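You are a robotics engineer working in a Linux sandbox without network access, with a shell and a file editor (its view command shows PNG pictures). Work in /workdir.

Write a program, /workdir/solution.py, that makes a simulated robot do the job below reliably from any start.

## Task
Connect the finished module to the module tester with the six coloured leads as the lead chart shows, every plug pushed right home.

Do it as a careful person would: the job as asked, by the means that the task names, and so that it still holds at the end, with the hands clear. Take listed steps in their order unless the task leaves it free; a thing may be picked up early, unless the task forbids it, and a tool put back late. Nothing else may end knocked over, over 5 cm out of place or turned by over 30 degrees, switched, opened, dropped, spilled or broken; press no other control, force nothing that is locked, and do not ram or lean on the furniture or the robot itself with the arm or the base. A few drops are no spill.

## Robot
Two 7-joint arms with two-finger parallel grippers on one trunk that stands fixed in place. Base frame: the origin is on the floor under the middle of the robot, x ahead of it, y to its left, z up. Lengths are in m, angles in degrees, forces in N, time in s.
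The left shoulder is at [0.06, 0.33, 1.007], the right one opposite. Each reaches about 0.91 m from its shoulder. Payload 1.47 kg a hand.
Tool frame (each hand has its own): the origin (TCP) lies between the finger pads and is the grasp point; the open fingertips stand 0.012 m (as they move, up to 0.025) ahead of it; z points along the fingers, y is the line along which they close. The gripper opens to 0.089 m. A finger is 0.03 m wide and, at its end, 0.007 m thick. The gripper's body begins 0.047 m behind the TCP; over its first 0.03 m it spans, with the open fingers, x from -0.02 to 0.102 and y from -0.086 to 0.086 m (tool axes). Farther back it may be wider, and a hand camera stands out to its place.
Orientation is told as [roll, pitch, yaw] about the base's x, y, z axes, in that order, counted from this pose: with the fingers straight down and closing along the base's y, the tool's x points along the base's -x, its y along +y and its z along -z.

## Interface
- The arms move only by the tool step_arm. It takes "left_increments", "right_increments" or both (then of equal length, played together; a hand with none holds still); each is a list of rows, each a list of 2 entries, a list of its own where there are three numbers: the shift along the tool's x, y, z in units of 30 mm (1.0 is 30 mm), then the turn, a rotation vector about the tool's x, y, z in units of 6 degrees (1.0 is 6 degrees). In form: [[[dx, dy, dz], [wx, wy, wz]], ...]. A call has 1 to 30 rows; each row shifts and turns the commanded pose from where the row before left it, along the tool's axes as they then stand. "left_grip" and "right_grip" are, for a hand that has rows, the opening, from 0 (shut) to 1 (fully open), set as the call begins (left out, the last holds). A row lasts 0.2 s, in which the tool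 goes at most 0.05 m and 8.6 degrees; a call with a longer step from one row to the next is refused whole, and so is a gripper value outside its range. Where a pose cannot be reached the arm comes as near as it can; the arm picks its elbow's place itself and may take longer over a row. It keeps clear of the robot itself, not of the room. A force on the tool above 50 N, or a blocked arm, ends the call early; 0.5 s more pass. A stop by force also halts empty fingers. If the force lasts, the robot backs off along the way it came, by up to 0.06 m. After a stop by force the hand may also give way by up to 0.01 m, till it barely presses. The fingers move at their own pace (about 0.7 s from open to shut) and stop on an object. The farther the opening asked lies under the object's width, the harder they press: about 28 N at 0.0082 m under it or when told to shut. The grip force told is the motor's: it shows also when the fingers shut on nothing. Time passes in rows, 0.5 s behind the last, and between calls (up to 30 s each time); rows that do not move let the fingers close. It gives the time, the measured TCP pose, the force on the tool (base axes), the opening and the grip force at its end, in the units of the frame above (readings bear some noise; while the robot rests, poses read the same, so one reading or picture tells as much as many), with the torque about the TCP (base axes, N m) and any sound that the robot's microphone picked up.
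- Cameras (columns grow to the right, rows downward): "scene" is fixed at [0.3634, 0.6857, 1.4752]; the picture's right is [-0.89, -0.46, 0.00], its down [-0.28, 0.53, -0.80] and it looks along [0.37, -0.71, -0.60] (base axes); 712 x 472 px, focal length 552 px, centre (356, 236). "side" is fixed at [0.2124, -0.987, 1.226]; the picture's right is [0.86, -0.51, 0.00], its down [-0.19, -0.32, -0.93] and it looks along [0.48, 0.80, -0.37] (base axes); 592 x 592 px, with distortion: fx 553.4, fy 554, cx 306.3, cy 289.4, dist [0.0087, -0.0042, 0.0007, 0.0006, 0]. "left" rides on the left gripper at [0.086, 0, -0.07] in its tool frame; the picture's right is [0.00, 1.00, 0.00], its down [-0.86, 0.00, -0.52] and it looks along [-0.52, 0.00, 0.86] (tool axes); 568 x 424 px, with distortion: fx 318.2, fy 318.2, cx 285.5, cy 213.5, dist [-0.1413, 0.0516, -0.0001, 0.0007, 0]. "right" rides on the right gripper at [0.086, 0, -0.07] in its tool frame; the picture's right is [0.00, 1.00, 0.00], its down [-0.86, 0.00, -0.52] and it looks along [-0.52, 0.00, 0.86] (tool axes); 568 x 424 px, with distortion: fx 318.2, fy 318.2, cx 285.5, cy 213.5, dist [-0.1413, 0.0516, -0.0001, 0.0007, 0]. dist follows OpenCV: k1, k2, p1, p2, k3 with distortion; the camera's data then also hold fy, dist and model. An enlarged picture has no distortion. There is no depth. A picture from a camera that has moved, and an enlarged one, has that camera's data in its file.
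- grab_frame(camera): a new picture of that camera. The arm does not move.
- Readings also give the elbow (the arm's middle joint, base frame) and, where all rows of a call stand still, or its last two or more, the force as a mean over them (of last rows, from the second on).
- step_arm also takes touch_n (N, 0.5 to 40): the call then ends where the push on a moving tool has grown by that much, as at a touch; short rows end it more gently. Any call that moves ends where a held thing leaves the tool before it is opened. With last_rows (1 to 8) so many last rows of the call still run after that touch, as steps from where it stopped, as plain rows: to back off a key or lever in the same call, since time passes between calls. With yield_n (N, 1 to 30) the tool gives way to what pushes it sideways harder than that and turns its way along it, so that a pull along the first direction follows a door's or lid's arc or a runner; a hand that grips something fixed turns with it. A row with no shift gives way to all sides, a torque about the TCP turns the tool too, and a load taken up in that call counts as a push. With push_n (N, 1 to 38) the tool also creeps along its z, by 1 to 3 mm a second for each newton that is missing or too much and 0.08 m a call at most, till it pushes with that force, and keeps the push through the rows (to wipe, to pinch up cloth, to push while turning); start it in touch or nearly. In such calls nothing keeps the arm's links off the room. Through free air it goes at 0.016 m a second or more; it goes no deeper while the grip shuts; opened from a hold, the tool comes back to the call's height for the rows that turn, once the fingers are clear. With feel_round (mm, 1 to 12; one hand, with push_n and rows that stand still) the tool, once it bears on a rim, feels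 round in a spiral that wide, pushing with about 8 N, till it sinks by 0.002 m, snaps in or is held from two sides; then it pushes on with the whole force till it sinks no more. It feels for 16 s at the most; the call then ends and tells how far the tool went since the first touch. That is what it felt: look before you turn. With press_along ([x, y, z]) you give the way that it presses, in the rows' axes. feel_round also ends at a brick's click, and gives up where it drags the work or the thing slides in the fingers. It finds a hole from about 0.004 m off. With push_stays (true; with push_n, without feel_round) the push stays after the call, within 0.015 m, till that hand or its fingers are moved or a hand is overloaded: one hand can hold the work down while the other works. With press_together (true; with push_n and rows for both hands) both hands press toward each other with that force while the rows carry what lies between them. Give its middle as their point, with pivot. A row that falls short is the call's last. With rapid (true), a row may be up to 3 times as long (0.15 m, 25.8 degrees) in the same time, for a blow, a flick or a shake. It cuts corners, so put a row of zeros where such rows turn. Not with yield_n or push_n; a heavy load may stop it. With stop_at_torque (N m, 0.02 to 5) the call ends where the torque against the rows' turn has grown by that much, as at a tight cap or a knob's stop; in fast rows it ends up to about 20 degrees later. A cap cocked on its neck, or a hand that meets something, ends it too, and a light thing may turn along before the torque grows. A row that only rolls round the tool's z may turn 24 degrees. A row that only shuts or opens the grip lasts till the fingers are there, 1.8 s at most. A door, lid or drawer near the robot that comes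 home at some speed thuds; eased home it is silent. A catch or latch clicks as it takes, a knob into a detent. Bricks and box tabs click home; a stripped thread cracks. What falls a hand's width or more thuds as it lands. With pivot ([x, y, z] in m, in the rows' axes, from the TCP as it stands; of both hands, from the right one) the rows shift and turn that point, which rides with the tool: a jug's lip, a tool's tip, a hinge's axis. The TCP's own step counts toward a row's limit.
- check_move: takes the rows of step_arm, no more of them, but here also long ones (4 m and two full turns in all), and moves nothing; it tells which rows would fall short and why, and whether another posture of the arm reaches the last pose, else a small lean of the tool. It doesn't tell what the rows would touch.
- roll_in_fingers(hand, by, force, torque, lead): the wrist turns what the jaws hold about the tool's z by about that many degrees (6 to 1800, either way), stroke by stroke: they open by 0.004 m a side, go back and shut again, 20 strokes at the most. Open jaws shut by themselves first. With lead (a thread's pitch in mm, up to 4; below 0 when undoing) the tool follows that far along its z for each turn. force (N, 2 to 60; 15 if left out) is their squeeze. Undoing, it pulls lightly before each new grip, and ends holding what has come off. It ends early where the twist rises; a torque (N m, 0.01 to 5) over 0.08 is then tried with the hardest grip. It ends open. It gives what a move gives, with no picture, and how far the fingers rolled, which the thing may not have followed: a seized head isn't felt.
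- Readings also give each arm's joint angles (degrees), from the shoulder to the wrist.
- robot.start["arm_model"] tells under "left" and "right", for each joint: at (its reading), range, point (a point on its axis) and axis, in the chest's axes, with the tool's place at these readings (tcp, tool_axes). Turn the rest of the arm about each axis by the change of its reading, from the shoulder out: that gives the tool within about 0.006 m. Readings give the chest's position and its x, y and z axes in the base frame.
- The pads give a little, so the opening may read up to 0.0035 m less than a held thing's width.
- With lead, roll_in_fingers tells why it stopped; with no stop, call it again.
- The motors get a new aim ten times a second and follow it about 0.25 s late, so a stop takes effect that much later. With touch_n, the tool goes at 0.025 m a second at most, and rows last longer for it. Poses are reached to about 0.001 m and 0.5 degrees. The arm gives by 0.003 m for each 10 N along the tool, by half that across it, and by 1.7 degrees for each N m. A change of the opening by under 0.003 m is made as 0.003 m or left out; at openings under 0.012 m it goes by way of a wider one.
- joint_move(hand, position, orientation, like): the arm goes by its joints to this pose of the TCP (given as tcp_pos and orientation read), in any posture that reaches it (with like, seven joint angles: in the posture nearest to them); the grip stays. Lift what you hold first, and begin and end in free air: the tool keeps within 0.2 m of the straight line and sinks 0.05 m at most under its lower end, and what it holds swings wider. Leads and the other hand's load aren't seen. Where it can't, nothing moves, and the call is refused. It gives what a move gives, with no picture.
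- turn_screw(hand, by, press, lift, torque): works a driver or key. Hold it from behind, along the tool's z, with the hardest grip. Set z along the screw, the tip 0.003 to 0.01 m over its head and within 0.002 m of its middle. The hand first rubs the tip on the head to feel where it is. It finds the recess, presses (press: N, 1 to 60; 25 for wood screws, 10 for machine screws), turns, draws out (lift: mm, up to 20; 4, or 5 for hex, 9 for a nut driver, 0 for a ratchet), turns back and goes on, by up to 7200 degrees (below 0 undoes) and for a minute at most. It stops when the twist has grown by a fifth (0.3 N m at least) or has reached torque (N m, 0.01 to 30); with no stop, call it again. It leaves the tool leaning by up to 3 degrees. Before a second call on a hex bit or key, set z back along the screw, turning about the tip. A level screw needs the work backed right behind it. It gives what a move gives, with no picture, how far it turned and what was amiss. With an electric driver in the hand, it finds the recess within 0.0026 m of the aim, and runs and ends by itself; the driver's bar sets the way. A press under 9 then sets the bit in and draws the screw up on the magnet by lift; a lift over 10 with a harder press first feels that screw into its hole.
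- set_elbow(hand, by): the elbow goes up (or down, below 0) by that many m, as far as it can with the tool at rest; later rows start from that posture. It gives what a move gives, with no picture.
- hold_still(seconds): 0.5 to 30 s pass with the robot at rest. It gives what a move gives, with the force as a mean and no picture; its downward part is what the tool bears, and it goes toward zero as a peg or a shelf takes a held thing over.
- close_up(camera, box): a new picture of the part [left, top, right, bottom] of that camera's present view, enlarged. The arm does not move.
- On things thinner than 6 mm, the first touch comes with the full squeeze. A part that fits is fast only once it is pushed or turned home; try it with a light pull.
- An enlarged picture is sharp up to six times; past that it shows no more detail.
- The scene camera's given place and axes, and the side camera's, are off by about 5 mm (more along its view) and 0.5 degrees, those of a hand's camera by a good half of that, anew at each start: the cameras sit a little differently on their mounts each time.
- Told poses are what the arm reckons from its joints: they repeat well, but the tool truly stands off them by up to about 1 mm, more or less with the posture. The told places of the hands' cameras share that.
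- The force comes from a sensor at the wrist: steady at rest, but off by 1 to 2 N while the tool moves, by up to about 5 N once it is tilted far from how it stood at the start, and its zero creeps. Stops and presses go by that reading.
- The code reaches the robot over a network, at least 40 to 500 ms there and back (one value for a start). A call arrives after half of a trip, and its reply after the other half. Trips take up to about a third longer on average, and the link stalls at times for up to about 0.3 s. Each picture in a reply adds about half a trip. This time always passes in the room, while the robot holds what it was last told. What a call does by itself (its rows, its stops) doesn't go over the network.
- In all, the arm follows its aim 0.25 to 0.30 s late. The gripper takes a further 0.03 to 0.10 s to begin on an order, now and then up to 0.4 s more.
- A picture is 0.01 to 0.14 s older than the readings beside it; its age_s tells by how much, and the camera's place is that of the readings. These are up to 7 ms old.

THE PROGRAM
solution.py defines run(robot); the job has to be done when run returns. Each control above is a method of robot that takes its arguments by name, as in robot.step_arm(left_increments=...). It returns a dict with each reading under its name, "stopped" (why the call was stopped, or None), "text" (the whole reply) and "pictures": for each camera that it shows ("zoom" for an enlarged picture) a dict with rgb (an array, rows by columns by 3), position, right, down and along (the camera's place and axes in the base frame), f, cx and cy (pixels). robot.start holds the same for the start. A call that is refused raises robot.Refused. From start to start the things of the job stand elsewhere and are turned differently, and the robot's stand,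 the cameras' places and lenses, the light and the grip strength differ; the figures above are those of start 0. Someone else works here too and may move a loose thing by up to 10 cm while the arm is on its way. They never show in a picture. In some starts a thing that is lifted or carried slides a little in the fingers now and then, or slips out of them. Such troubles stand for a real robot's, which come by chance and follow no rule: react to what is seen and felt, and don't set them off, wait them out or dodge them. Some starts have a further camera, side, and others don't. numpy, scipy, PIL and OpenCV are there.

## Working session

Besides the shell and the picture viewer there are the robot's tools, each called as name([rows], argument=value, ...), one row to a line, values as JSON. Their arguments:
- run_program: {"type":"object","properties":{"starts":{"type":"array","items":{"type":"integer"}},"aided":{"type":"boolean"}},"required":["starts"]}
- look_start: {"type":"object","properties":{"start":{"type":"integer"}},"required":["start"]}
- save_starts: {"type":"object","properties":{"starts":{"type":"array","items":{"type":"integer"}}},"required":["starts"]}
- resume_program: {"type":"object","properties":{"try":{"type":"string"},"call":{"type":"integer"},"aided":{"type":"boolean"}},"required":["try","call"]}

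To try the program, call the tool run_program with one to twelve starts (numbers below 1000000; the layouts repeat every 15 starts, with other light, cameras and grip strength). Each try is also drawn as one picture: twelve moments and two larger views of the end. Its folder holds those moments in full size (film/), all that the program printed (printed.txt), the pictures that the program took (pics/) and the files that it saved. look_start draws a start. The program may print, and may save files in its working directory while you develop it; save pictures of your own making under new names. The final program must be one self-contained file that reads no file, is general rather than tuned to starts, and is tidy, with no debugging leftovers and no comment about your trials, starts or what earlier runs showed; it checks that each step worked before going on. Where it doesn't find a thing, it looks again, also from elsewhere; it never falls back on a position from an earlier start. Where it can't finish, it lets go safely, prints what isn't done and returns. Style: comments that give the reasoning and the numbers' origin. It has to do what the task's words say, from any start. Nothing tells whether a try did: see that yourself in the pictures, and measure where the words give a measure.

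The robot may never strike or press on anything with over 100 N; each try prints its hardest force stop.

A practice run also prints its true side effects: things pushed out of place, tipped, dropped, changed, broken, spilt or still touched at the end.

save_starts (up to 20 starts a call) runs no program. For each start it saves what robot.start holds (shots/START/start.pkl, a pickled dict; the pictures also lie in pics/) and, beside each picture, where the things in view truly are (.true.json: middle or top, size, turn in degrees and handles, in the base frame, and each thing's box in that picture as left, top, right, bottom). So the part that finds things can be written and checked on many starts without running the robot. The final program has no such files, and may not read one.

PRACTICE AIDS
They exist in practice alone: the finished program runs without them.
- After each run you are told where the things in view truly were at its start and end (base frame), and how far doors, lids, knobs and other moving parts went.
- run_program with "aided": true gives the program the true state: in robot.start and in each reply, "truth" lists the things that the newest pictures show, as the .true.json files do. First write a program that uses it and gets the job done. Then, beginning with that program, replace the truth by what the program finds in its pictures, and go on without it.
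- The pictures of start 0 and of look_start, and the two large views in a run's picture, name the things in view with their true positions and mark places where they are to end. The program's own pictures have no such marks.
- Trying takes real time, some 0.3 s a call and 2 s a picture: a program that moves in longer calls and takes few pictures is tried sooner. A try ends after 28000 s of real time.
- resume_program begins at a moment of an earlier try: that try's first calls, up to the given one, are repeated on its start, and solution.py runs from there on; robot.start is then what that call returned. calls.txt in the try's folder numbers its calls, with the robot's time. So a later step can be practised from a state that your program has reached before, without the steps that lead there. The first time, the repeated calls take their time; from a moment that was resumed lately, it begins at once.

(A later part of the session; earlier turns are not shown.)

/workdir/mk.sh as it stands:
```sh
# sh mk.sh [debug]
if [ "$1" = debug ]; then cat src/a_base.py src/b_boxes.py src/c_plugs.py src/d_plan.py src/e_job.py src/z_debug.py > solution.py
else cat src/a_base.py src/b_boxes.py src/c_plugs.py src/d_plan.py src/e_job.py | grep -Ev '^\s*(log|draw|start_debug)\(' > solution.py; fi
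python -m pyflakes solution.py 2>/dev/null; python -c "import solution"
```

```bash
cd /workdir && cat src/e_job.py
```

```text
# ---------------------------------------------------------------- the job

KINDS = ("module", "tester")
OTHER = {"module": "tester", "tester": "module"}
SLACK = 0.38             # two plugs of a lead may be so far apart without pulling the cord taut
TRAIL = 0.22             # a plug that is dragged by the cord trails at least so far behind the other
SNAG = 7                 # N: well over a dragged lead's pull, under the 9 that unseat a plug
FEEL = 10                # N: brings a pin two thirds of the way in, and does not twist the plug if the pin misses
PUSHES = (13, 17, 20)    # N: a plug snaps home at 12 to 16; from about 22 the tester slides
SIDE_STIFFNESS = 1500    # N/m of the outstretched arm across a push
OUT = 0.0015             # a plug that stands out more is not home; before it snaps it stands out 3 mm or more
PATIENCE = 3600          # s: well over twice what the job takes, at some 20 moves of 70 s


class Job:
    def __init__(self, robot):
        self.arms = [Arm(robot, "left"), Arm(robot, "right")]
        self.station = None
        self.labels = {}                                     # kind of box -> the map of the labels on its top
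        self.loose = {colour: [] for colour in CHART}        # the plugs on the bench, as last seen
        self.last_seen = {}                                  # colour -> where to look first for a lost plug
        self.doubted = []                                    # what passed for a plug from afar, but not from close by
        self.cords = None                                    # a map of the cords, from the last look down
        self.failures = Counter()                            # (end, hold, backward) -> failed tries since a move worked
        self.done = {}                                       # (colour, kind of box) seen right home -> the gap seen

    def clock(self):
        return max(arm.reply["clock"] for arm in self.arms)

    def tell(self, news):
        print(f"{self.clock():5.0f} s  {news}")

    def note_trouble(self, trouble):
        self.tell(f"Looking again: {trouble}.")
        log('  TROUBLE', trouble)

    # ------------------------------------------------------------ getting about

    def route(self, arm, target):
        """An empty hand's way to a pose; large turns are made over the bench's front, where the wrist is free."""
        if np.linalg.norm((target - arm.aim)[:3]) < 0.04 and np.abs(target - arm.aim)[3:].max() < 15:
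            return [target]
        start, over = (arm.drawn_in(shifted(at, max(self.station.top + TRAVEL_HEIGHT - at[2], 0) * UP))
                       for at in (arm.aim, target))
        if abs(target[3] - start[3]) < 40:
            return [start, over, target]
        front = [np.r_[min(at[0], self.station.lane + 0.05), at[1:]] for at in (start, over)]
        return [start, *front, over, target]

    def park(self, arm):
        """Out of the other arm's way, and back into the known posture, from which the arm drifts as it works."""
        for nudge in ((0, 0, 0), (-0.04, 0, 0.04), (0, 0.06 * arm.side, 0.04), (-0.06, 0.06 * arm.side, 0.06)):
            if arm.parked:
                return
            if any(nudge):
                arm.go(shifted(arm.aim, nudge))
            arm.go(*self.route(arm, arm.park_pose))
            # A move by the joints may sink by 50 mm, so it has to begin well over the boxes.
            if arm.aim[2] > self.station.top + TRAVEL_HEIGHT + 0.02:
                with suppress(Trouble):
                    arm.reset_posture()
            log('  NOTE park', nudge, arm.aim, arm.read('joint angles'), arm.reply['stopped']) if not arm.parked else 0
        if not arm.parked:
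            raise Trouble(f"the {arm.name} arm cannot be parked")

    def give_room(self, arm=None):
        for other in self.arms:
            if other is not arm:
                self.park(other)

    def go_to(self, arm, target, opening):
        """Bring an empty hand to a pose; if its posture does not allow that, once more from the known one."""
        self.give_room(arm)
        if not arm.go(*self.route(arm, target), opening=opening, settle=2):
            log('  NOTE go_to', arm.aim, target, arm.read('joint angles'), arm.reply['stopped'])
            self.park(arm)
            arm.must_go(*self.route(arm, target), opening=opening, settle=2)

    # ------------------------------------------------------------ looking

    def over_box(self, arm, box):
        """A pose from which the labels on the box's top are seen in the middle of the picture."""
        return arm.drawn_in(pose(box.middle - 0.04 * box.inward + 0.15 * UP, box.yaw, 12))

    def set_up(self):
        for arm in self.arms:
            arm.reset_posture()
        boxes = []
        for arm, kind in zip(self.arms, KINDS):
            box = measure_box(arm, kind)
            boxes.append(box)
            # Most of what lies right before a box is bare bench.
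            back, across = np.meshgrid(np.arange(0.02, 0.12, 0.004), np.arange(-0.1, 0.1, 0.004))
            arm.must_go(pose(box.middle - 0.12 * box.inward + 0.16 * UP, box.yaw, 0), settle=1)
            view = arm.look()
            patch = box.middle - back[..., None] * box.inward + across[..., None] * box.left - SOCKET_HEIGHT * UP
            arm.bench_tint = np.median(tint_and_light(view.sample(view.project(patch)))[0], axis=(0, 1))
            arm.must_go(self.over_box(arm, box), settle=3)
            self.labels[kind] = lid_map(arm.look(), box)
            arm.must_go(arm.park_pose)
            arm.reset_posture()
        self.station = Station(*boxes)

    def check_box(self, kind):
        """See whether a box has slid, as the light tester does at a hard push or pull. Tells whether it has."""
        arm, box = self.arms[KINDS.index(kind)], self.station.boxes[kind]
        self.park(arm)                       # the same posture as at first has the same errors
        self.go_to(arm, self.over_box(arm, box), WIDE_OPEN)
        found = follow_box(arm.look(), box, self.labels[kind])
        log('  NOTE box', kind, (found.middle - box.middle) * 1000, round(found.yaw - box.yaw, 2))
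        if np.linalg.norm(found.sockets - box.sockets, axis=1).max() < 0.001:
            return False
        self.tell(f"The {kind} has slid by {1000 * np.linalg.norm(found.middle - box.middle):.0f} mm.")
        self.station.boxes[kind] = found
        return True

    def bench_map(self, arm, view, middle, half_size, height=PLUG_RADIUS):
        middle = np.array([*middle[:2], self.station.top + height])
        return BenchMap(view, self.station.hidden(view, arm), middle, half_size)

    def look_down(self, place, turn=0):
        """Look down on a part of the bench, and note the cords there. Gives the view and its map."""
        # The arm on that side does it, but near the middle one that is already out will do.
        arm = min(self.arms, key=lambda arm: abs(place[1] - arm.shoulder[1]) + 0.25 * arm.parked)
        yaw = bearing(place - arm.shoulder) + turn * arm.side
        x, y, _ = place - 0.08 * heading(yaw)
        self.go_to(arm, arm.drawn_in(pose([x, y, self.station.top + 0.24], yaw, 8)), WIDE_OPEN)
        view = arm.look()
        self.cords = self.bench_map(arm, view, place, 0.2, 0.025)      # near the boxes they hang about so high
        return view, self.bench_map(arm, view, place, 0.2)

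    def survey(self, place, turn=0):
        """Note the loose plugs on a part of the bench."""
        view, bench = self.look_down(place, turn)
        for colour in filter(self.open_ends, CHART):
            seen = [p for p in self.loose[colour] if not bench.shows(p)]
            for score, rough in bench.plugs(colour):
                plug, quality = fit_plug([view], rough, (0.006, 0.004, 0.0005, 12, 2))
                plug.trust = score + quality / 2 - 0.4 * any(plug.is_near(p, 0.015) for p in self.doubted)
                log('  seen', colour, plug.centre, round(plug.yaw), round(score, 2), round(quality, 2), true(plug))
                if plug.trust > 1.1 and bench.shows(plug) and self.station.clearance(plug.centre) > 0.004:
                    seen = [p for p in seen if not plug.is_near(p, 0.014)] + [plug]
            self.loose[colour] = sorted(seen, key=lambda p: -p.trust - 0.3 * p.fresh)[:len(self.open_ends(colour))]
        return bench

    def places_to_search(self):
        """Views that between them cover the bench before and beside the boxes."""
        module, tester = self.station.boxes.values()
        return [box.middle + inward * box.inward + side * across * box.left
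                for box, side in ((module, 1), (tester, -1))
                for inward, across in ((-0.09, -0.03), (-0.03, 0.24), (0.17, 0.24))]

    def find(self, colour):
        """The lead's loose plugs; if some are missing, look where they should be, then all over, from two sides."""
        near = self.last_seen.get(colour, self.station.gap)
        places = [near] + sorted(self.places_to_search(), key=lambda place: np.linalg.norm(place - near))
        for turn, place in product((0, 50), places):
            if len(self.loose[colour]) >= len(self.open_ends(colour)):
                break
            self.survey(place, turn)
        return self.loose[colour]

    def look_closely(self, grip):
        """From two sides, which shows how high it lies and how it is tilted: the plug as it lies now, or None."""
        arm, expected = grip.arm, grip.plug
        side = grip.side_view(self.station)
        views = []
        if side is not None and arm.can_follow([*self.route(arm, side), grip.hover]):
            self.go_to(arm, side, LOOK_OPENING)
            views.append(arm.look_at(expected.centre, 0.06))
            arm.must_go(grip.hover, settle=2)
        else:
            self.go_to(arm, grip.hover, LOOK_OPENING)
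        views.append(arm.look_at(expected.centre, 0.06))
        bench = self.bench_map(arm, views[-1], expected.centre, 0.06)
        plug, quality = place_plug(views, expected, [p for _, p in bench.plugs(expected.colour)])
        log('  hover', len(views), 'q', round(quality, 2), 'moved', (plug.centre - expected.centre) @ expected.axes * 1000, round(wrap(plug.yaw - expected.yaw)), 'rise', round(plug.rise, 1), 'z', round((plug.centre[2] - self.station.top) * 1000, 1), true(plug))
        draw(views, plug, 'hover', expected, [p for _, p in bench.plugs(expected.colour)])
        return plug if quality > 0.5 and filling(views[-1], plug) > 0.35 else None

    def check_hold(self, grip):
        """Measure how the plug now sits in the fingers, and correct the grip by it."""
        arm = grip.arm
        centre = arm.aim[:3] + axes_of(arm.aim) @ grip.held
        expected = Plug(grip.plug.colour, centre, arm.aim[3], arm.aim[4] - grip.tilt)
        view = arm.look_at(expected.centre, 0.04)
        plug, quality = place_held_plug(view, expected)
        slid = (plug.centre - expected.centre) @ expected.axes
        log('  in hand', slid * 1000, 'rise', round(plug.rise - expected.rise, 1), 'yaw', round(plug.yaw - expected.yaw, 1), 'q', round(quality, 2), arm.read('width'), true(plug))
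        draw([view], plug, 'hand', expected)
        if quality < 0.6 or slid[0] < -0.004 or abs(plug.rise - expected.rise) > 10:
            raise Trouble(f"the {plug.colour} plug sits badly in the fingers")
        grip.note(plug)

    def check_socket(self, arm, colour, kind):
        """Find the socket's hole between the fingers, and give the plug's home as this posture of the arm has it."""
        box, home = self.station.boxes[kind], self.station.home(colour, kind)
        socket = home.centre + BODY_HALF * home.along
        view = arm.look_at(socket, 0.04)
        rays = find_rings(view, socket, box.left, 0.018, 0.016, 0.0003, reach=0.006, least=0.75) - view.at
        offsets = view.at + rays * (socket[2] - view.at[2]) / rays[:, 2:] - socket
        draw([view], home, 'socket', home)
        log('  socket', offsets @ home.axes * 1000)
        if len(offsets) != 1:
            return home
        if np.linalg.norm(offsets[0]) > 0.004:               # more than the arm errs: the box has slid
            self.station.boxes[kind] = Box(kind, box.middle + offsets[0], box.yaw)
            return self.station.home(colour, kind)
        return home.moved(np.array([0, offsets[0] @ box.left, 0, 0, 0]))

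    def gap_at(self, arm, home):
        """How far a plug stands out from home; None if it is not in its socket.

        The hand is turned aside, so that its camera looks down nearly along the box's front.
        """
        target = arm.drawn_in(pose(home.centre + 0.12 * UP, home.yaw + 60 * arm.side, 0))
        if np.linalg.norm((target - arm.aim)[:3]) < 0.1 and arm.aim[2] > target[2] - 0.01:
            arm.must_go(target, opening=LOOK_OPENING, settle=2)
        else:
            self.go_to(arm, target, LOOK_OPENING)
        view = arm.look_at(home.centre, 0.05)
        plug = slide_plug(view, home, np.arange(-0.016, 0.004, 0.0004), np.linspace(-0.003, 0.003, 13))
        plug, quality = fit_plug([view], plug, (0.001, 0.001, 0.0005, 1.5, 1.5), rough=False)
        gap = (home.centre - plug.centre) @ home.along
        log('  seat', home.colour, 'gap', round(gap * 1000, 2), 'q', round(quality, 2), 'fill', round(filling(view, plug), 2), true(plug))
        draw([view], plug, 'seat', home)
        return gap if quality > 0.45 and filling(view, plug) > 0.3 else None

    # ------------------------------------------------------------ handling

    def neighbours(self, plug):
        return [other for other in chain(*self.loose.values()) if other is not plug]

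    def take(self, grip):
        """From the hover: go down until the fingertips are past the plug's axis or meet the bench, and grip."""
        arm = grip.arm
        arm.must_go(grip.hover, opening=grip.opening)
        near = shifted(grip.grasp, -0.004 * grip.down)
        # A cord that hangs in the way gives at a few newtons more.
        if arm.go(near, step=0.005, touch_n=3) or ((near - arm.aim)[:3] @ grip.down > 0.003
                                                    and arm.go(near, step=0.003, touch_n=3)):
            arm.go(shifted(grip.grasp, 0.001 * grip.down), step=0.001, touch_n=2)
        short = (grip.grasp - arm.aim)[:3] @ grip.down
        arm.go(shifted(arm.aim, -0.0005 * grip.down))
        # The pads give a little; a cord caught with the plug would add 4 mm. Beside the cone the cord itself will do.
        least = grip.thickness - 0.003 if grip.hold in FIRM else 0.002
        if short < 0.0065 and least < arm.grip(0.0) < grip.thickness + 0.0015:
            log('  took: short', round(short * 1000, 1), arm.read('width'))
            grip.note(grip.plug)
            return
        log('  missed: short', round(short * 1000, 1), arm.read('width'))
        arm.grip(grip.opening + 0.003)
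        arm.go(grip.hover)
        raise Trouble(f"the {grip.plug.colour} plug was not gripped cleanly")

    def pick_up(self, grip, goal):
        """Go over the plug, look again, and take it. Gives the grip as it was made."""
< truncated lines 260-383 >
            self.station.seated.add(end)
            if gap < OUT:
                self.done[end] = gap
                return
            self.tell(f"The {colour} plug stands {1000 * gap:.1f} mm out of the {kind}: pushing it again.")
            self.go_to(arm, options[0].hover, options[0].opening)
            self.take(options[0])
            self.push_home(options[0], home)

    def move(self, plug, end, goals=None):
        """Bring the plug of this end to the first of the resting places that an arm can manage, or,
        if none are given, into its socket. Tells whether there was a way."""
        colour, kind = plug.colour, None if goals else end
        self.last_seen[colour] = plug.centre
        if not plug.fresh:                   # look for it again before anything is planned
            self.loose[colour].remove(plug)
            self.find(colour)
            return True
        holds = ["rear"] if kind else ["body", "rear", "cone", "pin"]
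        found = grips(self.station, self.arms, plug, holds, self.neighbours(plug))
        found = sorted((g for g in found if self.failures[end, bool(kind), g.hold, g.backward] < 2),
                       key=lambda g: self.failures[end, bool(kind), g.hold, g.backward])
        if not found:
            return False
        # A firm grip is worth more than the very best place.
        goals = goals or iter([self.station.home(colour, end)])
        best = sorted(product(islice(goals, 4), found), key=lambda pair: pair[1].hold not in FIRM)
        pairs = chain(best, ((goal, grip) for goal in goals for grip in found))
        ways = ((grip, goal, path) for goal, grip in pairs if (path := grip.carry(self.station, goal)))
        for grip, goal, path in islice(ways, 12):
            arm = grip.arm
            self.give_room(arm)
            if arm.can_follow([*self.route(arm, grip.hover), grip.grasp, *path]):
                break
            log('  cannot', arm.name, grip.backward, grip.tilt, grip.lean, round(grip.yaw))
        else:
            return False
        log(f"@{self.clock():.0f}s", plug.colour, (plug.centre - self.station.gap)[:2], round(plug.yaw), '->', kind or ((goal.centre - self.station.gap)[:2], round(goal.yaw)), arm.name, grip.hold, 'back' if grip.backward else 'fwd', grip.tilt, grip.lean)
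        self.tell(f"The {arm.name} hand takes the {colour} plug for the {end} by its {grip.hold}, to "
                  + ("plug it in." if kind else f"lay it at {goal.centre[:2].round(3)}."))
        self.failures[end, bool(kind), grip.hold, grip.backward] += 1        # until it has worked
        grip = self.pick_up(grip, goal)
        # Cords are springy and brush each other, so any plug may shift from here on.
        for other in chain(*self.loose.values()):
            other.fresh = False
        for other in self.loose[colour]:
            pull = other.centre - goal.centre
            if np.linalg.norm(pull) > TRAIL + 0.1:           # it will be dragged along
                other.centre, other.trust = goal.centre + pull * (TRAIL + 0.1) / np.linalg.norm(pull), 1.2
        try:
            if kind:
                self.plug_in(grip, kind)
            else:
                self.carry(grip, *grip.path[:-1])
                grip.down = -UP
                self.lay_down(grip, grip.path[-1])
                goal.fresh = False
                self.loose[colour].append(goal)
        except Trouble:
            if (colour, kind) not in self.station.seated:
                self.put_back(grip)
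            raise
        if kind:
            self.make_sure(arm, colour, kind)
        self.failures.clear()
        self.park(arm)
        return True

    # ------------------------------------------------------------ what to do next

    def open_ends(self, colour):
        return [kind for kind in KINDS if (colour, kind) not in self.station.seated]

    def ends(self, colour):
        """Which loose plug goes to which box: the left one to the module, so that the cord gets no loop."""
        plugs, kinds = list(self.find(colour)), self.open_ends(colour)
        if len(plugs) < len(kinds):
            raise Stuck(f"a plug of the {colour} lead was not found")
        if len(plugs) == 2:
            a, b = plugs
            side_by_side = a.is_near(b, 0.1) and a.along @ b.along > 0.7
            plugs.sort(key=lambda p: -p.centre @ (a.axes[:, 1] if side_by_side else heading(90)))
        return dict(zip(kinds, plugs))

    def free_places(self, plug, partner, cost, look_near=None):
        """Resting places, the best first: with room from the other cords, and at a y that costs little.

        The cost is told as the room (m) that it is worth. Up to 30 mm count; nearer to the boxes than
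        70 mm, a plug that swings round gets hard to take.
        """
        if look_near is not None:
            self.look_down(np.array([self.station.lane, look_near, self.station.top]))
        room, given = self.cords.room_for(plug.colour), []

        def worth(place):
            # A cord right under the tail would tip the plug; the farther back it crosses, the less it does.
            stretches = (-0.021, BODY_HALF, 0), (-0.04, -0.021, 0.004), (-0.06, -0.04, 0.014)
            free = min(self.cords.least_along(room, place, first, last) + more for first, last, more in stretches)
            hemmed = max(0.07 - self.station.clearance(place.centre), 0)
            return min(free, 0.03) - 0.15 * hemmed - cost(place.centre[1])

        places = [place for place in self.station.resting_places(plug.colour, partner) if cost(place.centre[1]) < np.inf
                  and not any(place.is_near(other, 0.045) for other in self.neighbours(plug))]
        for place in sorted(places, key=worth, reverse=True):
            if not any(place.is_near(other, 0.009) for other in given):
                given.append(place)
                yield place

    def is_handy(self, place, home):
        """Whether a plug that lay there could be taken and put into its socket."""
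        return any(grip.carry(self.station, home) for grip in grips(self.station, self.arms, place, ["rear"]))

    def clear_the_way(self, colour, later):
        """Move later leads' plugs out from where this lead's cord will lie. Tells whether it moved one."""
        left, right = (self.station.home(colour, kind).centre for kind in KINDS)
        for other in later:
            centres = [plug.centre for plug in self.loose[other]]
            in_the_way = any(right[1] - 0.045 < y < left[1] + 0.045 and x < left[0] for x, y, _ in centres)
            if len(self.open_ends(colour)) < 2 or not in_the_way:
                continue
            ends, homes = self.ends(other), {kind: self.station.home(other, kind) for kind in KINDS}
            side = np.sign(np.mean([p.centre[1] for p in ends.values()]) - (left[1] + right[1]) / 2)
            edge = left[1] + 0.07 if side > 0 else right[1] - 0.07
            # The end that belongs on that side goes first: into its socket, or at least before it.
            for kind, plug in sorted(ends.items(), key=lambda end: side * KINDS.index(end[0])):
                if side * (homes[kind].centre[1] - edge) > 0 and self.move(plug, kind):
                    return True
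                wanted = side * max(side * homes[kind].centre[1] - 0.04, side * edge + 0.015)
                places = self.free_places(plug, ends.get(OTHER[kind], homes[OTHER[kind]]).centre, look_near=wanted,
                                          cost=lambda y: 0.3 * abs(y - wanted) if side * (y - edge) > 0 else np.inf)
                if side * (wanted - plug.centre[1]) > 0.04 and self.move(plug, kind, places):
                    return True
        return False

    def hand_over(self, kind, ends, homes):
        """The lead lies off to one side: bring this end to the middle, where both arms reach.

        It has to lie well inside the other end's socket. The other plug trails after it, and must
        not be drawn under the plugs that are seated on that side.
        """
        side = 1 if kind == "tester" else -1
        plug, partner = ends[kind], ends[OTHER[kind]].centre
        seated = [self.station.home(*end) for end in self.station.seated] or [homes[kind]]
        outermost = max(side * home.centre[1] for home in seated)

        def cost(y):
            if side * (homes[OTHER[kind]].centre[1] - y) < 0.03:
                return np.inf
            return 0.05 * abs(y) + 0.2 * max(outermost + 0.06 - TRAIL - side * y, 0)

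        places = self.free_places(plug, partner, cost, self.station.gap[1] + 0.04 * side)
        handy = (place for place in islice(places, 30) if self.is_handy(place, homes[kind]))
        return self.move(plug, kind, handy) or self.move(plug, kind, self.free_places(plug, partner, cost))

    def lay_handy(self, kind, ends, homes):
        """Lay a plug where it can be taken for its socket: on its own side of the other end, in the cord's reach."""
        side = 1 if kind == "module" else -1
        plug, home, partner = ends[kind], homes[kind], ends.get(OTHER[kind], homes[OTHER[kind]]).centre
        middle = (plug.centre[1] + home.centre[1]) / 2

        def cost(y):
            return 0.05 * abs(y - middle) if 0.03 < side * (y - partner[1]) < SLACK - 0.07 else np.inf

        return self.move(plug, kind, (place for place in self.free_places(plug, partner, cost, middle)
                                      if not place.is_near(plug, 0.01) and self.is_handy(place, home)))

    def advance(self, colour):
        """Make one move toward connecting a lead."""
        ends, homes = self.ends(colour), {kind: self.station.home(colour, kind) for kind in KINDS}

        def span(kind):
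            """How far the other loose plug would lie from this end's socket, on its own side."""
            if OTHER[kind] not in ends:
                return 0.1
            side = 1 if kind == "tester" else -1
            away = ends[OTHER[kind]].centre - homes[kind].centre
            return np.linalg.norm(away) if side * away[1] > 0.015 else np.inf

        # First an end that does not drag the other about; then the one nearer the robot, else the
        # other's cord would be laid across it.
        ready = sorted((kind for kind in ends if span(kind) < SLACK),
                       key=lambda kind: (span(kind) > TRAIL + 0.03, ends[kind].centre[0]))
        for kind in ready:
            if self.move(ends[kind], kind) or self.lay_handy(kind, ends, homes):
                return
        if not ready:
            for kind in sorted(ends, key=lambda kind: -abs(ends[kind].centre[1] - homes[kind].centre[1])):
                if self.hand_over(kind, ends, homes):
                    return
        # A plug that cannot be taken where it lies may come free when the other end is drawn to its socket.
        if not any(self.move(ends[kind], kind) for kind in ends if kind not in ready):
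            raise Stuck(f"no plug of the {colour} lead can be taken")

    def connect(self, colour, later):
        """Work on one lead until both its plugs are in, or nothing helps."""
        self.failures.clear()
        stuck = 0
        for step in range(30):
            if not self.open_ends(colour) or stuck == 2 or self.clock() > PATIENCE:
                return
            try:
                if any(arm.strained for arm in self.arms):
                    for arm, kind in zip(self.arms, KINDS):
                        arm.strained = False
                        self.check_box(kind)
                if step >= 12 or not self.clear_the_way(colour, later):
                    self.advance(colour)
            except Trouble as trouble:
                self.note_trouble(trouble)
                if isinstance(trouble, Stuck):
                    stuck += 1
                    self.loose[colour] = []
                    self.failures.clear()

    def order(self):
        """The leads before the boxes first, from the middle outward; of two that cross, the upper one first."""
        overlaps = Counter()
        for place in self.places_to_search():
            bench = self.survey(place)
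            overlaps.update({pair: bench.lies_over(*pair) for pair in permutations(TINTS, 2)})
        waiting = sorted(CHART, key=lambda colour: np.mean(
            [abs(p.centre[1] - self.station.gap[1]) for p in self.loose[colour]] or [1.0]))
        # The lead with the shortest span ends up inside the other cords' arcs, so it must precede them.
        spans = {c: np.linalg.norm(np.subtract(*[self.station.home(c, kind).centre for kind in KINDS])) for c in CHART}
        order = [min(spans, key=spans.get)]
        waiting.remove(order[0])
        order.append(waiting.pop(0))
        # The clearest place to hand a plug over lies before the module's innermost free socket, so
        # that socket's lead comes last. The tester's side goes first, while its front is still empty.
        last = min(waiting, key=lambda colour: self.station.home(colour, "module").centre[1])
        waiting.sort(key=lambda c: (c == last, any(p.centre[1] > self.station.gap[1] for p in self.loose[c])))
        while waiting:
            free = [c for c in waiting if all(overlaps[o, c] <= overlaps[c, o] + 3 for o in waiting)]
            order.append((free or waiting)[0])
            waiting.remove(order[-1])
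        return order

    def inspect(self):
        """Go along the sockets once more: later work may have pulled at a cord."""
        for arm, kind in zip(self.arms, KINDS):
            with suppress(Trouble):
                self.check_box(kind)
            for colour in sorted(CHART, key=lambda colour: self.station.home(colour, kind).centre[1]):
                try:
                    self.make_sure(arm, colour, kind)
                except Trouble as trouble:
                    self.note_trouble(trouble)

    def work(self):
        try:
            self.set_up()
        except Trouble as trouble:
            self.note_trouble(trouble)
            self.set_up()
        order = self.order()
        for _ in range(3):
            for place, colour in enumerate(order):
                self.connect(colour, order[place + 1:])
            log('@0s inspect')
            self.inspect()
            if len(self.done) == 2 * len(CHART) or self.clock() > PATIENCE:
                return


def run(robot):
    job = Job(robot)
    start_debug(robot)
    try:
        job.work()
    except Trouble as trouble:
        job.tell(f"Giving up: {trouble}.")
    for arm in job.arms:
        with suppress(Trouble):
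            if job.station:
                job.park(arm)
    missing = [f"{colour} in {CHART[colour][KINDS.index(kind)]}" for colour, kind in product(CHART, KINDS)
               if (colour, kind) not in job.done]
    if missing:
        job.tell(f"Not done: {', '.join(missing)}.")
    else:
        job.tell(f"All twelve plugs were seen right home; the widest gap is {1000 * max(job.done.values()):.1f} mm.")
```

```bash
cd /workdir && cat src/d_plan.py && cat src/x_hoist.py
```

```text
# ---------------------------------------------------------------- planning the moves

FINGERTIP, FINGER_HALF, FINGER_THICK = 0.0248, 0.015, 0.007   # nearly shut: ahead of the TCP; half width
LOOK_OPENING = 0.045     # wide enough to see a plug between the fingers
CARRY_HEIGHT = 0.075     # of a carried plug over the bench: it clears the seated ones by 15 mm
TRAVEL_HEIGHT = 0.19     # of the empty hand's TCP: its fingertips clear the module by 45 mm
CORD = 0.42              # a lead's length between its plugs
HOVER = 0.06             # the fingertips wait so far over a plug for the last look
DRAW_BACK = 0.025        # what stands out before the fingers; so far back, it is out from under any cord

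# Where the fingers may take a plug -> its thickness there. "rear" leaves the body's front free to go
# into a socket; "cone" and "pin" serve where something lies or stands too near the body.
HOLDS = {"rear": 2 * PLUG_RADIUS, "body": 2 * PLUG_RADIUS, "cone": 0.007, "pin": 0.004}
FIRM = ("rear", "body")


def hand_hull(opening):
    """Points on the hand (tool frame), from its outline in front and side pictures.

    Each part is a row of cross sections: x from, x to, half width, z.
    """
    half = opening / 2
    parts = (((-0.015, 0.015, half + 0.007, FINGERTIP), (-0.015, 0.015, half + 0.014, 0.017),
              (-0.016, 0.016, half + 0.018, -0.022)),                                              # fingers
             ((-0.008, 0.008, half + 0.018, -0.022), (-0.008, 0.008, 0.053 + 0.44 * opening, -0.043),
              (-0.008, 0.008, 0.052, -0.072)),                                                     # knuckles
             ((-0.022, 0.03, 0.048, -0.047), (-0.036, 0.036, 0.052, -0.085),
              (-0.04, 0.04, 0.046, -0.15), (-0.06, 0.06, 0.06, -0.3)),                             # body, wrist
             ((-0.057, -0.03, 0.018, -0.087), (-0.057, -0.03, 0.018, -0.13)),                      # front block
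             ((0.07, 0.112, 0.022, -0.062), (0.03, 0.112, 0.022, -0.1)))                           # camera
    sections = np.vstack([np.linspace(a, b, 5) for part in parts for a, b in zip(part, part[1:])])
    return np.array([(x, y * width, z) for first, last, width, z in sections
                     for x in np.linspace(first, last, 3) for y in (-1, 0, 1)])


class Station:
    """The things that stand fixed: the bench's top, the two boxes, the chart, and the seated plugs."""

    def __init__(self, module, tester):
        self.boxes = {"module": module, "tester": tester}
        self.top = (module.middle[2] + tester.middle[2]) / 2 - SOCKET_HEIGHT
        self.gap = (module.sockets[-1] + tester.sockets[0]) / 2
        self.seated = set()      # of (colour, kind of box)

    @property
    def lane(self):
        """Plugs travel along this x: a carried pin stays clear of the seated plugs' ends."""
        return min(box.sockets[:, 0].min() for box in self.boxes.values()) - 0.085

    def home(self, colour, kind):
        """The plug as it sits when pushed right home: its body's front against the socket."""
        box = self.boxes[kind]
        return Plug(colour, box.socket(CHART[colour][kind == "tester"]) - BODY_HALF * box.inward, box.yaw)

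    def solids(self):
        """Each as a point on the socket axis' height, a yaw, and its extent (inward, left, up) from there."""
        module, tester = self.boxes.values()
        plugs = [self.home(*end) for end in self.seated]
        return [(tester.middle, tester.yaw, (0, -0.118, -SOCKET_HEIGHT), (0.205, 0.118, LID["tester"])),
                (module.middle, module.yaw, (0, -0.118, -SOCKET_HEIGHT), (0.04, 0.118, LID["module"])),
                (module.middle, module.yaw, (0.04, -0.115, -SOCKET_HEIGHT), (0.25, 0.115, 0.073)),
                (self.gap, 0.0, (0.28, -0.26, -SOCKET_HEIGHT), (0.4, 0.26, 0.45)),                 # the chart
                *((p.centre, p.yaw, (-0.03, -0.008, -0.008), (BODY_HALF, 0.008, 0.008)) for p in plugs)]

    def clearance(self, points):
        gaps = []
        for origin, yaw, low, high in self.solids():
            local = (points - origin) @ np.column_stack([heading(yaw), heading(yaw + 90), UP])
            gaps.append(np.linalg.norm(np.maximum(np.maximum(low - local, local - high), 0), axis=-1).min())
        return min(gaps)

    def room(self, path, hull):
        """The least clearance of the hull's points (tool frame) as the hand follows the path."""
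        poses = np.vstack([path[0], *[np.linspace(a, b, 7)[1:] for a, b in zip(path, path[1:])]])
        return self.clearance(np.vstack([each[:3] + hull @ axes_of(each).T for each in poses]))

    def hidden(self, view, arm):
        """The pixels that show a solid or a finger, and so not the bench."""
        mask = np.zeros(view.rgb.shape[:2], np.uint8)
        shapes = [origin + np.array(list(product(*zip(low, high)))) @ np.array([heading(yaw), heading(yaw + 90), UP])
                  for origin, yaw, low, high in self.solids()]
        half = arm.read("width") / 2
        tip = FINGERTIP - 0.013 * (half / 0.0445) ** 2       # the fingers draw back as they open
        for side in (-1, 1):
            finger = np.array([(x, side * (half + y), z) for x in (-0.016, 0.016)
                               for y, z in ((0, tip), (0.014, tip), (0, -0.05), (0.045, -0.05))])
            shapes.append(arm.aim[:3] + finger @ axes_of(arm.aim).T)
        for corners in shapes:
            if np.all((corners - view.at) @ view.axes[:, 2] > 0.01):
                cv2.fillConvexPoly(mask, cv2.convexHull(np.int32(view.project(corners))), 1)
        return cv2.dilate(mask, np.ones((5, 5), np.uint8)) > 0

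    def resting_places(self, colour, partner):
        """Where a plug may be laid down before the boxes, but not under a seated plug's cord.

        A cord keeps the bend at its middle, so it lies like two legs on a hinge. The plug is laid in
        line with its leg, as far as a hand can then take it; else it would swing there when let go.
        """
        sockets = np.vstack([box.sockets for box in self.boxes.values()])
        taken = [self.home(*end).centre[1] for end in self.seated]
        places = []
        for y, back in product(self.gap[1] + np.arange(-0.35, 0.351, 0.007), (0.05, 0.06, 0.07, 0.085)):
            front = sockets[np.argsort(abs(sockets[:, 1] - y))[:2], 0].min()
            yaw = np.degrees(np.arcsin(np.clip((y - partner[1]) / CORD, -0.4, 0.4)))
            if all(abs(y - other) > 0.025 for other in taken):
                places.append(Plug(colour, [front - back, y, self.top + PLUG_RADIUS], yaw))
        return places


class Grip:
    """A way to take a plug and to bring it to a goal.

    backward: the hand faces against the pin, which lets it tilt far and so reach far.
    tilt: counted from the plug, whose cord may hold its tail up or down.
    lean: about the plug's axis, to keep the knuckles off a box that stands beside the plug.
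    """

    def __init__(self, arm, plug, hold, backward, tilt, lean):
        self.arm, self.plug, self.hold, self.backward, self.tilt, self.lean = arm, plug, hold, backward, tilt, lean
        self.thickness = HOLDS[hold]
        self.opening = max(self.thickness + 0.005, 0.012)
        self.yaw = arm.wound(plug.yaw + 180 * backward, plug.centre)
        # The fingers go down until their lowest corner meets the bench, so far past the plug's axis:
        slant, slope = np.radians(abs(lean)), np.radians(max(abs(tilt), 1))
        depth = (PLUG_RADIUS - (self.opening / 2 + FINGER_THICK) * np.sin(slant)) / np.cos(slant)
        # The plug's middle lies so far from that corner, toward the pad's other corner:
        sign = 1 if tilt >= 0 else -1
        if hold == "rear":       # the body's front stands 6 mm out of the fingers
            ahead = 2 * FINGER_HALF * np.cos(slope) - BODY_HALF + 0.006
        elif hold == "body":     # the stretch where the pads touch the body is centred on it
            overlap = max(depth, 0.002)
            ahead = (min(overlap / np.tan(slope), 2 * FINGER_HALF) - overlap * np.tan(slope)) / 2
        else:                    # the pads pass 4 mm from the body's end
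            ahead = FINGER_HALF + sign * (1 if backward == (hold == "pin") else -1) * (FINGER_HALF + BODY_HALF + 0.004)
        self.held = (np.array([sign * FINGER_HALF, 0, FINGERTIP])      # the plug's middle in the tool frame
                     + np.array([sign * ahead, 0, depth]) @ axes_of(pose(np.zeros(3), 0, tilt)))
        turn = Rotation.from_matrix(plug.axes) * Rotation.from_euler("ZXY", [180 * backward, lean, -tilt], degrees=True)
        axes = turn.as_matrix() @ FINGERS_DOWN
        self.grasp = pose_from(plug.centre - axes @ self.held, turn, self.yaw)
        down = axes[2, 1] * axes[:, 1] - UP                            # the steepest way along the pads
        self.down = down / np.linalg.norm(down)
        self.hover = shifted(self.grasp, -HOVER * self.down)

    def note(self, plug):
        """Take over how this plug sits in the hand as it stands."""
        axes = axes_of(self.arm.aim)
        self.held = (plug.centre - self.arm.aim[:3]) @ axes
        x, _, z = (-1 if self.backward else 1) * plug.along @ axes
        self.tilt = np.degrees(np.arctan2(z, -x))

    def hand_for(self, centre, yaw, tilt, lean=0.0):
        """The hand's pose that puts the held plug's middle at centre."""
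        turned = pose(np.zeros(3), yaw, tilt, lean)
        return shifted(turned, centre - axes_of(turned) @ self.held)

    def hand_at(self, goal, shift=0.0):
        return self.hand_for(goal.centre + shift, self.yaw + wrap(goal.yaw - self.plug.yaw), self.tilt)

    def hull(self):
        """The shut hand with the plug in it."""
        along = heading(180 * self.backward) @ axes_of(pose(np.zeros(3), 0, self.tilt))
        return np.vstack([hand_hull(self.thickness), self.held + np.outer([-0.025, BODY_HALF, PIN_TIP], along)])

    def is_clear(self, station, neighbours, margin):
        """Whether the hand gets down to the plug without meeting a solid or landing on another loose plug."""
        half = self.opening / 2 + FINGER_THICK
        tips = np.array([(x, y, FINGERTIP) for x in np.linspace(-FINGER_HALF, FINGER_HALF, 7)
                         for y in np.linspace(-half, half, 7)]) @ axes_of(self.grasp).T + self.grasp[:3]
        bodies = [other.centre + s * other.along for other in neighbours for s in np.linspace(-0.012, 0.009, 6)]
        return (all(np.linalg.norm((tips - point)[:, :2], axis=1).min() > 0.004 + margin for point in bodies)
                and station.room([self.hover, self.grasp], hand_hull(self.opening)) > margin
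                and station.room([self.hover], hand_hull(LOOK_OPENING)) > margin)

    def side_view(self, station):
        """A pose that looks at the plug as the hover does, but from round its axis; None if there is no room."""
        for lean in sorted((self.lean + more for more in (24, -24)), key=abs) + [self.lean + 14, self.lean - 14]:
            other = Grip(self.arm, self.plug, self.hold, self.backward, self.tilt, lean)
            at = shifted(other.hover, -0.02 * other.down)
            if self.arm.reaches(at) and station.room([at, self.hover], hand_hull(LOOK_OPENING)) > 0.003:
                return at
        return None

    def carry(self, station, goal):
        """The way from the grasp to the goal, or None: a little back, up, to the lane, along it, and on."""
        height = station.top + CARRY_HEIGHT
        seating = goal.centre[2] > station.top + SOCKET_HEIGHT / 2
        # A cord that lay over the pin would be lifted with it, and end up pinched in the socket.
        draws = (0.0015 * UP - share * DRAW_BACK * heading(self.plug.yaw) for share in (1, 0.5))
        clear = (shift for shift in draws if station.room([shifted(self.grasp, shift)], self.hull()) > 0.005)
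        drawn = next(clear, np.zeros(3))
        raised = self.plug.centre + drawn + self.down * (height - self.plug.centre[2]) / self.down[2]
        back = max((goal.centre[0] - station.lane) / goal.along[0], 0.095 * seating)
        lift = (height - goal.centre[2]) * UP
        over = self.hand_at(goal, lift - back * goal.along)
        if seating:
            over[4] -= 18                    # the pin dips, so that the camera sees the plug against the bench
            end = [over, self.hand_at(goal, -0.036 * goal.along), self.hand_at(goal)]
        else:
            end = [over, self.hand_at(goal, lift), self.hand_at(goal)]
        # On a long way the plug leads its cord along the lane; else the cord's stiff loop would be
        # pushed over the bench's edge and draw the other plug after it.
        way = goal.centre[1] - raised[1]
        turn = wrap(75 * np.sign(way) - self.plug.yaw)
        leads = not seating and abs(way) > 0.15 and abs(turn) < 125
        for share in (1.0, 0.6, 0.3) * int(leads) + (0.0,):
            path = [shifted(self.grasp, drawn), shifted(self.grasp, raised - self.plug.centre)]
            if share or raised[0] > station.lane + 0.03:
                stops = [raised[1]] + [goal.centre[1] - 0.07 * np.sign(way)] * bool(share)
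                path += [self.hand_for([station.lane, y, height], self.yaw + share * turn, self.tilt, lean)
                         for y, lean in zip(stops, (self.lean, 0.0))]
            path += end
            if (all(self.arm.reaches(at) and abs(self.arm.wound(at[3], at[:3]) - at[3]) < 1 for at in path)
                    and station.room(path[1:-1], self.hull()) > 0.005
                    and station.room(path[-2:], hand_hull(self.opening)) > 0.002):
                return path
        return None


def grips(station, arms, plug, holds, neighbours=(), margin=0.004):
    """The grips that are in reach and clear of everything, the firmest first."""
    forward, backward = (10, 0, -10, 20), (0, 10, -10, -20, -30, -40, -50)
    found = []
    for arm, hold in product(arms, holds):
        if hold == "rear":
            ways, leans = [(False, tilt) for tilt in (4, 10, 16)], (0, 7)
        else:
            # The pads' lowest corner must be where the pin is; behind the cone it can still catch the cord.
            ways = [(turned, tilt) for turned, tilts in enumerate((forward, backward)) for tilt in tilts
                    if hold == "body" or abs(tilt) <= 10 and (hold == "cone" or tilt * (0.5 - turned) >= 0)]
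            # Leaning fingers slide off the cone's taper.
            leans = (0, 7) + (12, 16, 20, 23) * (hold != "cone") + (26, 29) * (hold == "body")
        for turned, tilt in ways:
            options = (Grip(arm, plug, hold, bool(turned), tilt, side * lean) for lean in leans for side in (1, -1))
            found += islice((g for g in options if arm.reaches(g.grasp) and arm.reaches(g.hover)
                             and g.is_clear(station, neighbours, margin)), 1)
    # Only a hand that faces backward can turn a plug's pin toward the middle as far as it likes.
    return sorted(found, key=lambda g: 2 * abs(g.lean) + 0.3 * abs(g.tilt) - 15 * g.backward + 20 * (g.hold == "rear")
                  + 60 * (g.hold not in FIRM) + 20 * abs(g.arm.shoulder[1] - plug.centre[1]))


def work(self):
    robot = self.arms[0].robot
    self.set_up()
    for place in self.places_to_search():
        self.survey(place)
    colour = 'yellow'
    side = 1 if colour == 'yellow' else -1
    plug = max(self.loose[colour], key=lambda p: side * p.centre[1])
    arm = self.arms[side < 0]
    goal = Plug(colour, [0.62, plug.centre[1], self.station.top + PLUG_RADIUS], 0)
    grip = [g for g in grips(self.station, [arm], plug, ['body'], self.neighbours(plug)) if g.backward][0]
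    grip = self.pick_up(grip, goal)
    def shot(name):
        ims = [robot.grab_frame(camera='scene')['pictures']['scene']['rgb']]
        cv2.imwrite(f'h_{name}.jpg', np.hstack(ims)[..., ::-1])
        log(name, arm.aim, arm.read('ft_force'), arm.read('width'))
    self.carry(grip, *grip.path[:2])
    x, y = 0.64, plug.centre[1]
    yaw = grip.hand_at(goal)[3]
    for k, (h, tilt) in enumerate(((0.2, -30), (0.3, -45), (0.38, -50), (0.44, -50), (0.5, -50), (0.4, -50), (0.3, -45), (0.2, -30), (0.075, grip.tilt))):
        self.carry(grip, grip.hand_for([x + 0.08 * (k > 6), y, self.station.top + h], yaw, tilt), settle=1)
        shot(f'{k}')
    goal.centre[0] = 0.72
    grip.down = -UP
    self.lay_down(grip, grip.hand_at(goal))
    shot('9')
    self.survey(self.places_to_search()[1 if side > 0 else 4])
Job.work = work
```

```bash
cd /workdir && sh mk.sh && sed -n 255,390p src/e_job.py
```

```text
        arm.go(grip.hover)
        raise Trouble(f"the {grip.plug.colour} plug was not gripped cleanly")

    def pick_up(self, grip, goal):
        """Go over the plug, look again, and take it. Gives the grip as it was made."""
        arm, colour = grip.arm, grip.plug.colour
        plug = self.look_closely(grip)
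        self.loose[colour].remove(grip.plug)
        if plug is None or not plug.is_near(grip.plug, 0.025):
            # If one plug has moved, the other may have too.
            self.loose[colour] = []
            self.doubted += [grip.plug] * (plug is None)
            raise Trouble(f"the {colour} plug is not where it was seen")
        self.loose[colour].append(plug)
        options = grips(self.station, [arm], plug, [grip.hold], self.neighbours(plug), margin=0.002)
        for other in sorted(options, key=lambda other: abs(other.tilt - grip.tilt) + 2 * abs(other.lean)):
            alike = other.backward == grip.backward and abs(other.yaw - grip.yaw) < 45
            path = alike and other.carry(self.station, goal)
            if (path and self.station.room([arm.aim, other.hover], hand_hull(LOOK_OPENING)) > 0.002
                    and arm.can_follow([other.hover, other.grasp, *path])):
                self.take(other)
                self.loose[colour].remove(plug)
                other.path = path
                return other
        raise Trouble(f"the {colour} plug needs another grip")

    def carry(self, grip, *path, **options):
        arm = grip.arm
        arrived = arm.go(*path, touch_n=SNAG, **options)
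        if arm.read("width") < 0.0015:
            raise Trouble(f"the {grip.plug.colour} plug slipped out of the fingers")
        if not arrived:
            log('  NOTE carry', arm.aim, arm.read('ft_force'), arm.reply['stopped'])
            raise Trouble(f"the {grip.plug.colour} plug did not get there")

    def lay_down(self, grip, down):
        """Lower the hand to this pose or until the plug bears on something, let go and draw the hand up."""
        arm = grip.arm
        if arm.go(shifted(down, -0.012 * grip.down), touch_n=SNAG / 2):
            arm.go(shifted(down, 0.001 * grip.down), step=0.002, touch_n=2)
        log('  laid', round((arm.aim - down)[2] * 1000, 1), bool(arm.reply['stopped']))
        arm.grip(grip.opening + 0.004)
        arm.go(shifted(arm.aim, -HOVER * grip.down))

    def put_back(self, grip):
        """After a mishap: take the plug back the way it came, which also frees a cord that has caught."""
        arm, colour = grip.arm, grip.plug.colour
        if arm.read("width") > 0.0015:
            legs = [np.linalg.norm([a - arm.aim[:3], b - arm.aim[:3], a - b], axis=1) @ (1, 1, -1)
                    for a, b in zip(np.array(grip.path)[:, :3], np.array(grip.path)[1:, :3])]
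            passed = int(np.argmin(legs))
            if passed == 0 or arm.go(*grip.path[passed:0:-1], touch_n=SNAG):
                down = grip.path[0]
            else:
                down = arm.aim
            held = down[:3] + axes_of(down) @ grip.held
            self.lay_down(grip, shifted(down, grip.down * (self.station.top + PLUG_RADIUS - held[2]) / grip.down[2]))
        self.loose[colour] = []
        self.last_seen[colour] = arm.aim[:3]

    def press(self, arm, home, force, rows, aside=(0, 0, 0), **options):
        """Push along the socket's axis. Tells whether the plug was heard to snap home."""
        arm.send([shifted(arm.aim, aside)] * rows, push_n=force,
                 press_along=(home.along @ axes_of(arm.aim)).tolist(), **options)
        log(f'  press {force}:', (arm.aim[:3] - home.centre) @ home.axes * 1000, extra(arm.reply), np.array(arm.read('ft_force')) @ home.axes)
        return "heard: snap" in arm.reply["text"]

    def push_home(self, grip, home):
        """With the pin in its hole: push until the plug snaps home, ease off, let go and draw the fingers up.

        The arm is stiffest along its length, so a push also loads the pin from the side, which
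        would jam it. Each stage therefore gives way to the side load that is to be expected.
        """
        arm, given = grip.arm, np.zeros(3)
        for force in PUSHES:
            load = np.array(arm.read("ft_force"))
            push = -load @ home.along
            aside = (load + push * home.along) * force / max(push, PUSHES[0]) / SIDE_STIFFNESS
            given += aside
            if arm.read("width") < PLUG_RADIUS or self.press(arm, home, force, 10, aside):
                break
        if arm.read("width") > PLUG_RADIUS:      # the arm has given by some mm, and would spring forward
            self.press(arm, home, 1, 8, -given)
        arm.grip(grip.opening + 0.002)
        back = shifted(arm.aim, -0.002 * home.along)
        arm.must_go(back, shifted(back, 0.03 * UP), step=0.015)
        arm.go(arm.drawn_in(pose([*arm.aim[:2], home.centre[2] + 0.12], arm.aim[3], 5)))

    def plug_in(self, grip, kind):
        arm, colour = grip.arm, grip.plug.colour
        pin, tilt = PIN_TIP - BODY_HALF, grip.tilt
        self.carry(grip, *grip.path[:-2], settle=2)
        self.check_hold(grip)
        home = self.station.home(colour, kind)
        self.carry(grip, grip.hand_at(home, -(pin + 0.02) * home.along), settle=2)
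        home = self.check_socket(arm, colour, kind)
        self.carry(grip, grip.hand_at(home, -(pin + 0.003) * home.along), step=0.004, settle=2)
        self.press(arm, home, FEEL, 3, feel_round=4)
        short = (grip.hand_at(home) - arm.aim)[:3] @ home.along
        log('  felt: short', (grip.hand_at(home) - arm.aim)[:3] @ home.axes * 1000)
        if short > 0.0105:                   # a pin that bears on the front is 16 mm short
            arm.go(shifted(arm.aim, -0.03 * home.along), step=0.003, touch_n=2 * SNAG)
            raise Trouble(f"the {colour} plug did not go into the {kind}")
        self.station.seated.add((colour, kind))
        # Held askew by a degree or two, the pin binds. Let go of, the plug lines up with its socket.
        grip = Grip(arm, home.moved(np.array([-short, 0, 0, 0, 0])), "rear", False, tilt, 0)
        arm.grip(grip.opening)
        arm.go(grip.grasp, touch_n=3)
        arm.grip(0.0)
        self.push_home(grip, home)

    def make_sure(self, arm, colour, kind):
        """Look at a plug in its socket, and push it again as long as it stands out."""
        end = colour, kind
        self.done.pop(end, None)
        for tries_left in (2, 1, 0):
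            gap = self.gap_at(arm, self.station.home(*end))
            if (gap is None or not -0.0025 < gap < OUT) and tries_left and self.check_box(kind):
                gap = self.gap_at(arm, self.station.home(*end))
            home = self.station.home(*end)
            self.station.seated.discard(end)
            self.last_seen[colour] = home.centre - 0.06 * home.along
            if gap is None:
                raise Trouble(f"the {colour} plug is not in the {kind}")
            plug = home.moved(np.array([-gap, 0, 0, 0, 0]))
            options = grips(self.station, [arm], plug, ["rear"], margin=0.002)
            if gap >= OUT and not (options and tries_left):
                self.loose[colour].append(plug)              # so it will be taken out and put in anew
                raise Trouble(f"the {colour} plug does not go right home in the {kind}")
            self.station.seated.add(end)
            if gap < OUT:
                self.done[end] = gap
                return
            self.tell(f"The {colour} plug stands {1000 * gap:.1f} mm out of the {kind}: pushing it again.")
            self.go_to(arm, options[0].hover, options[0].opening)
            self.take(options[0])
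```

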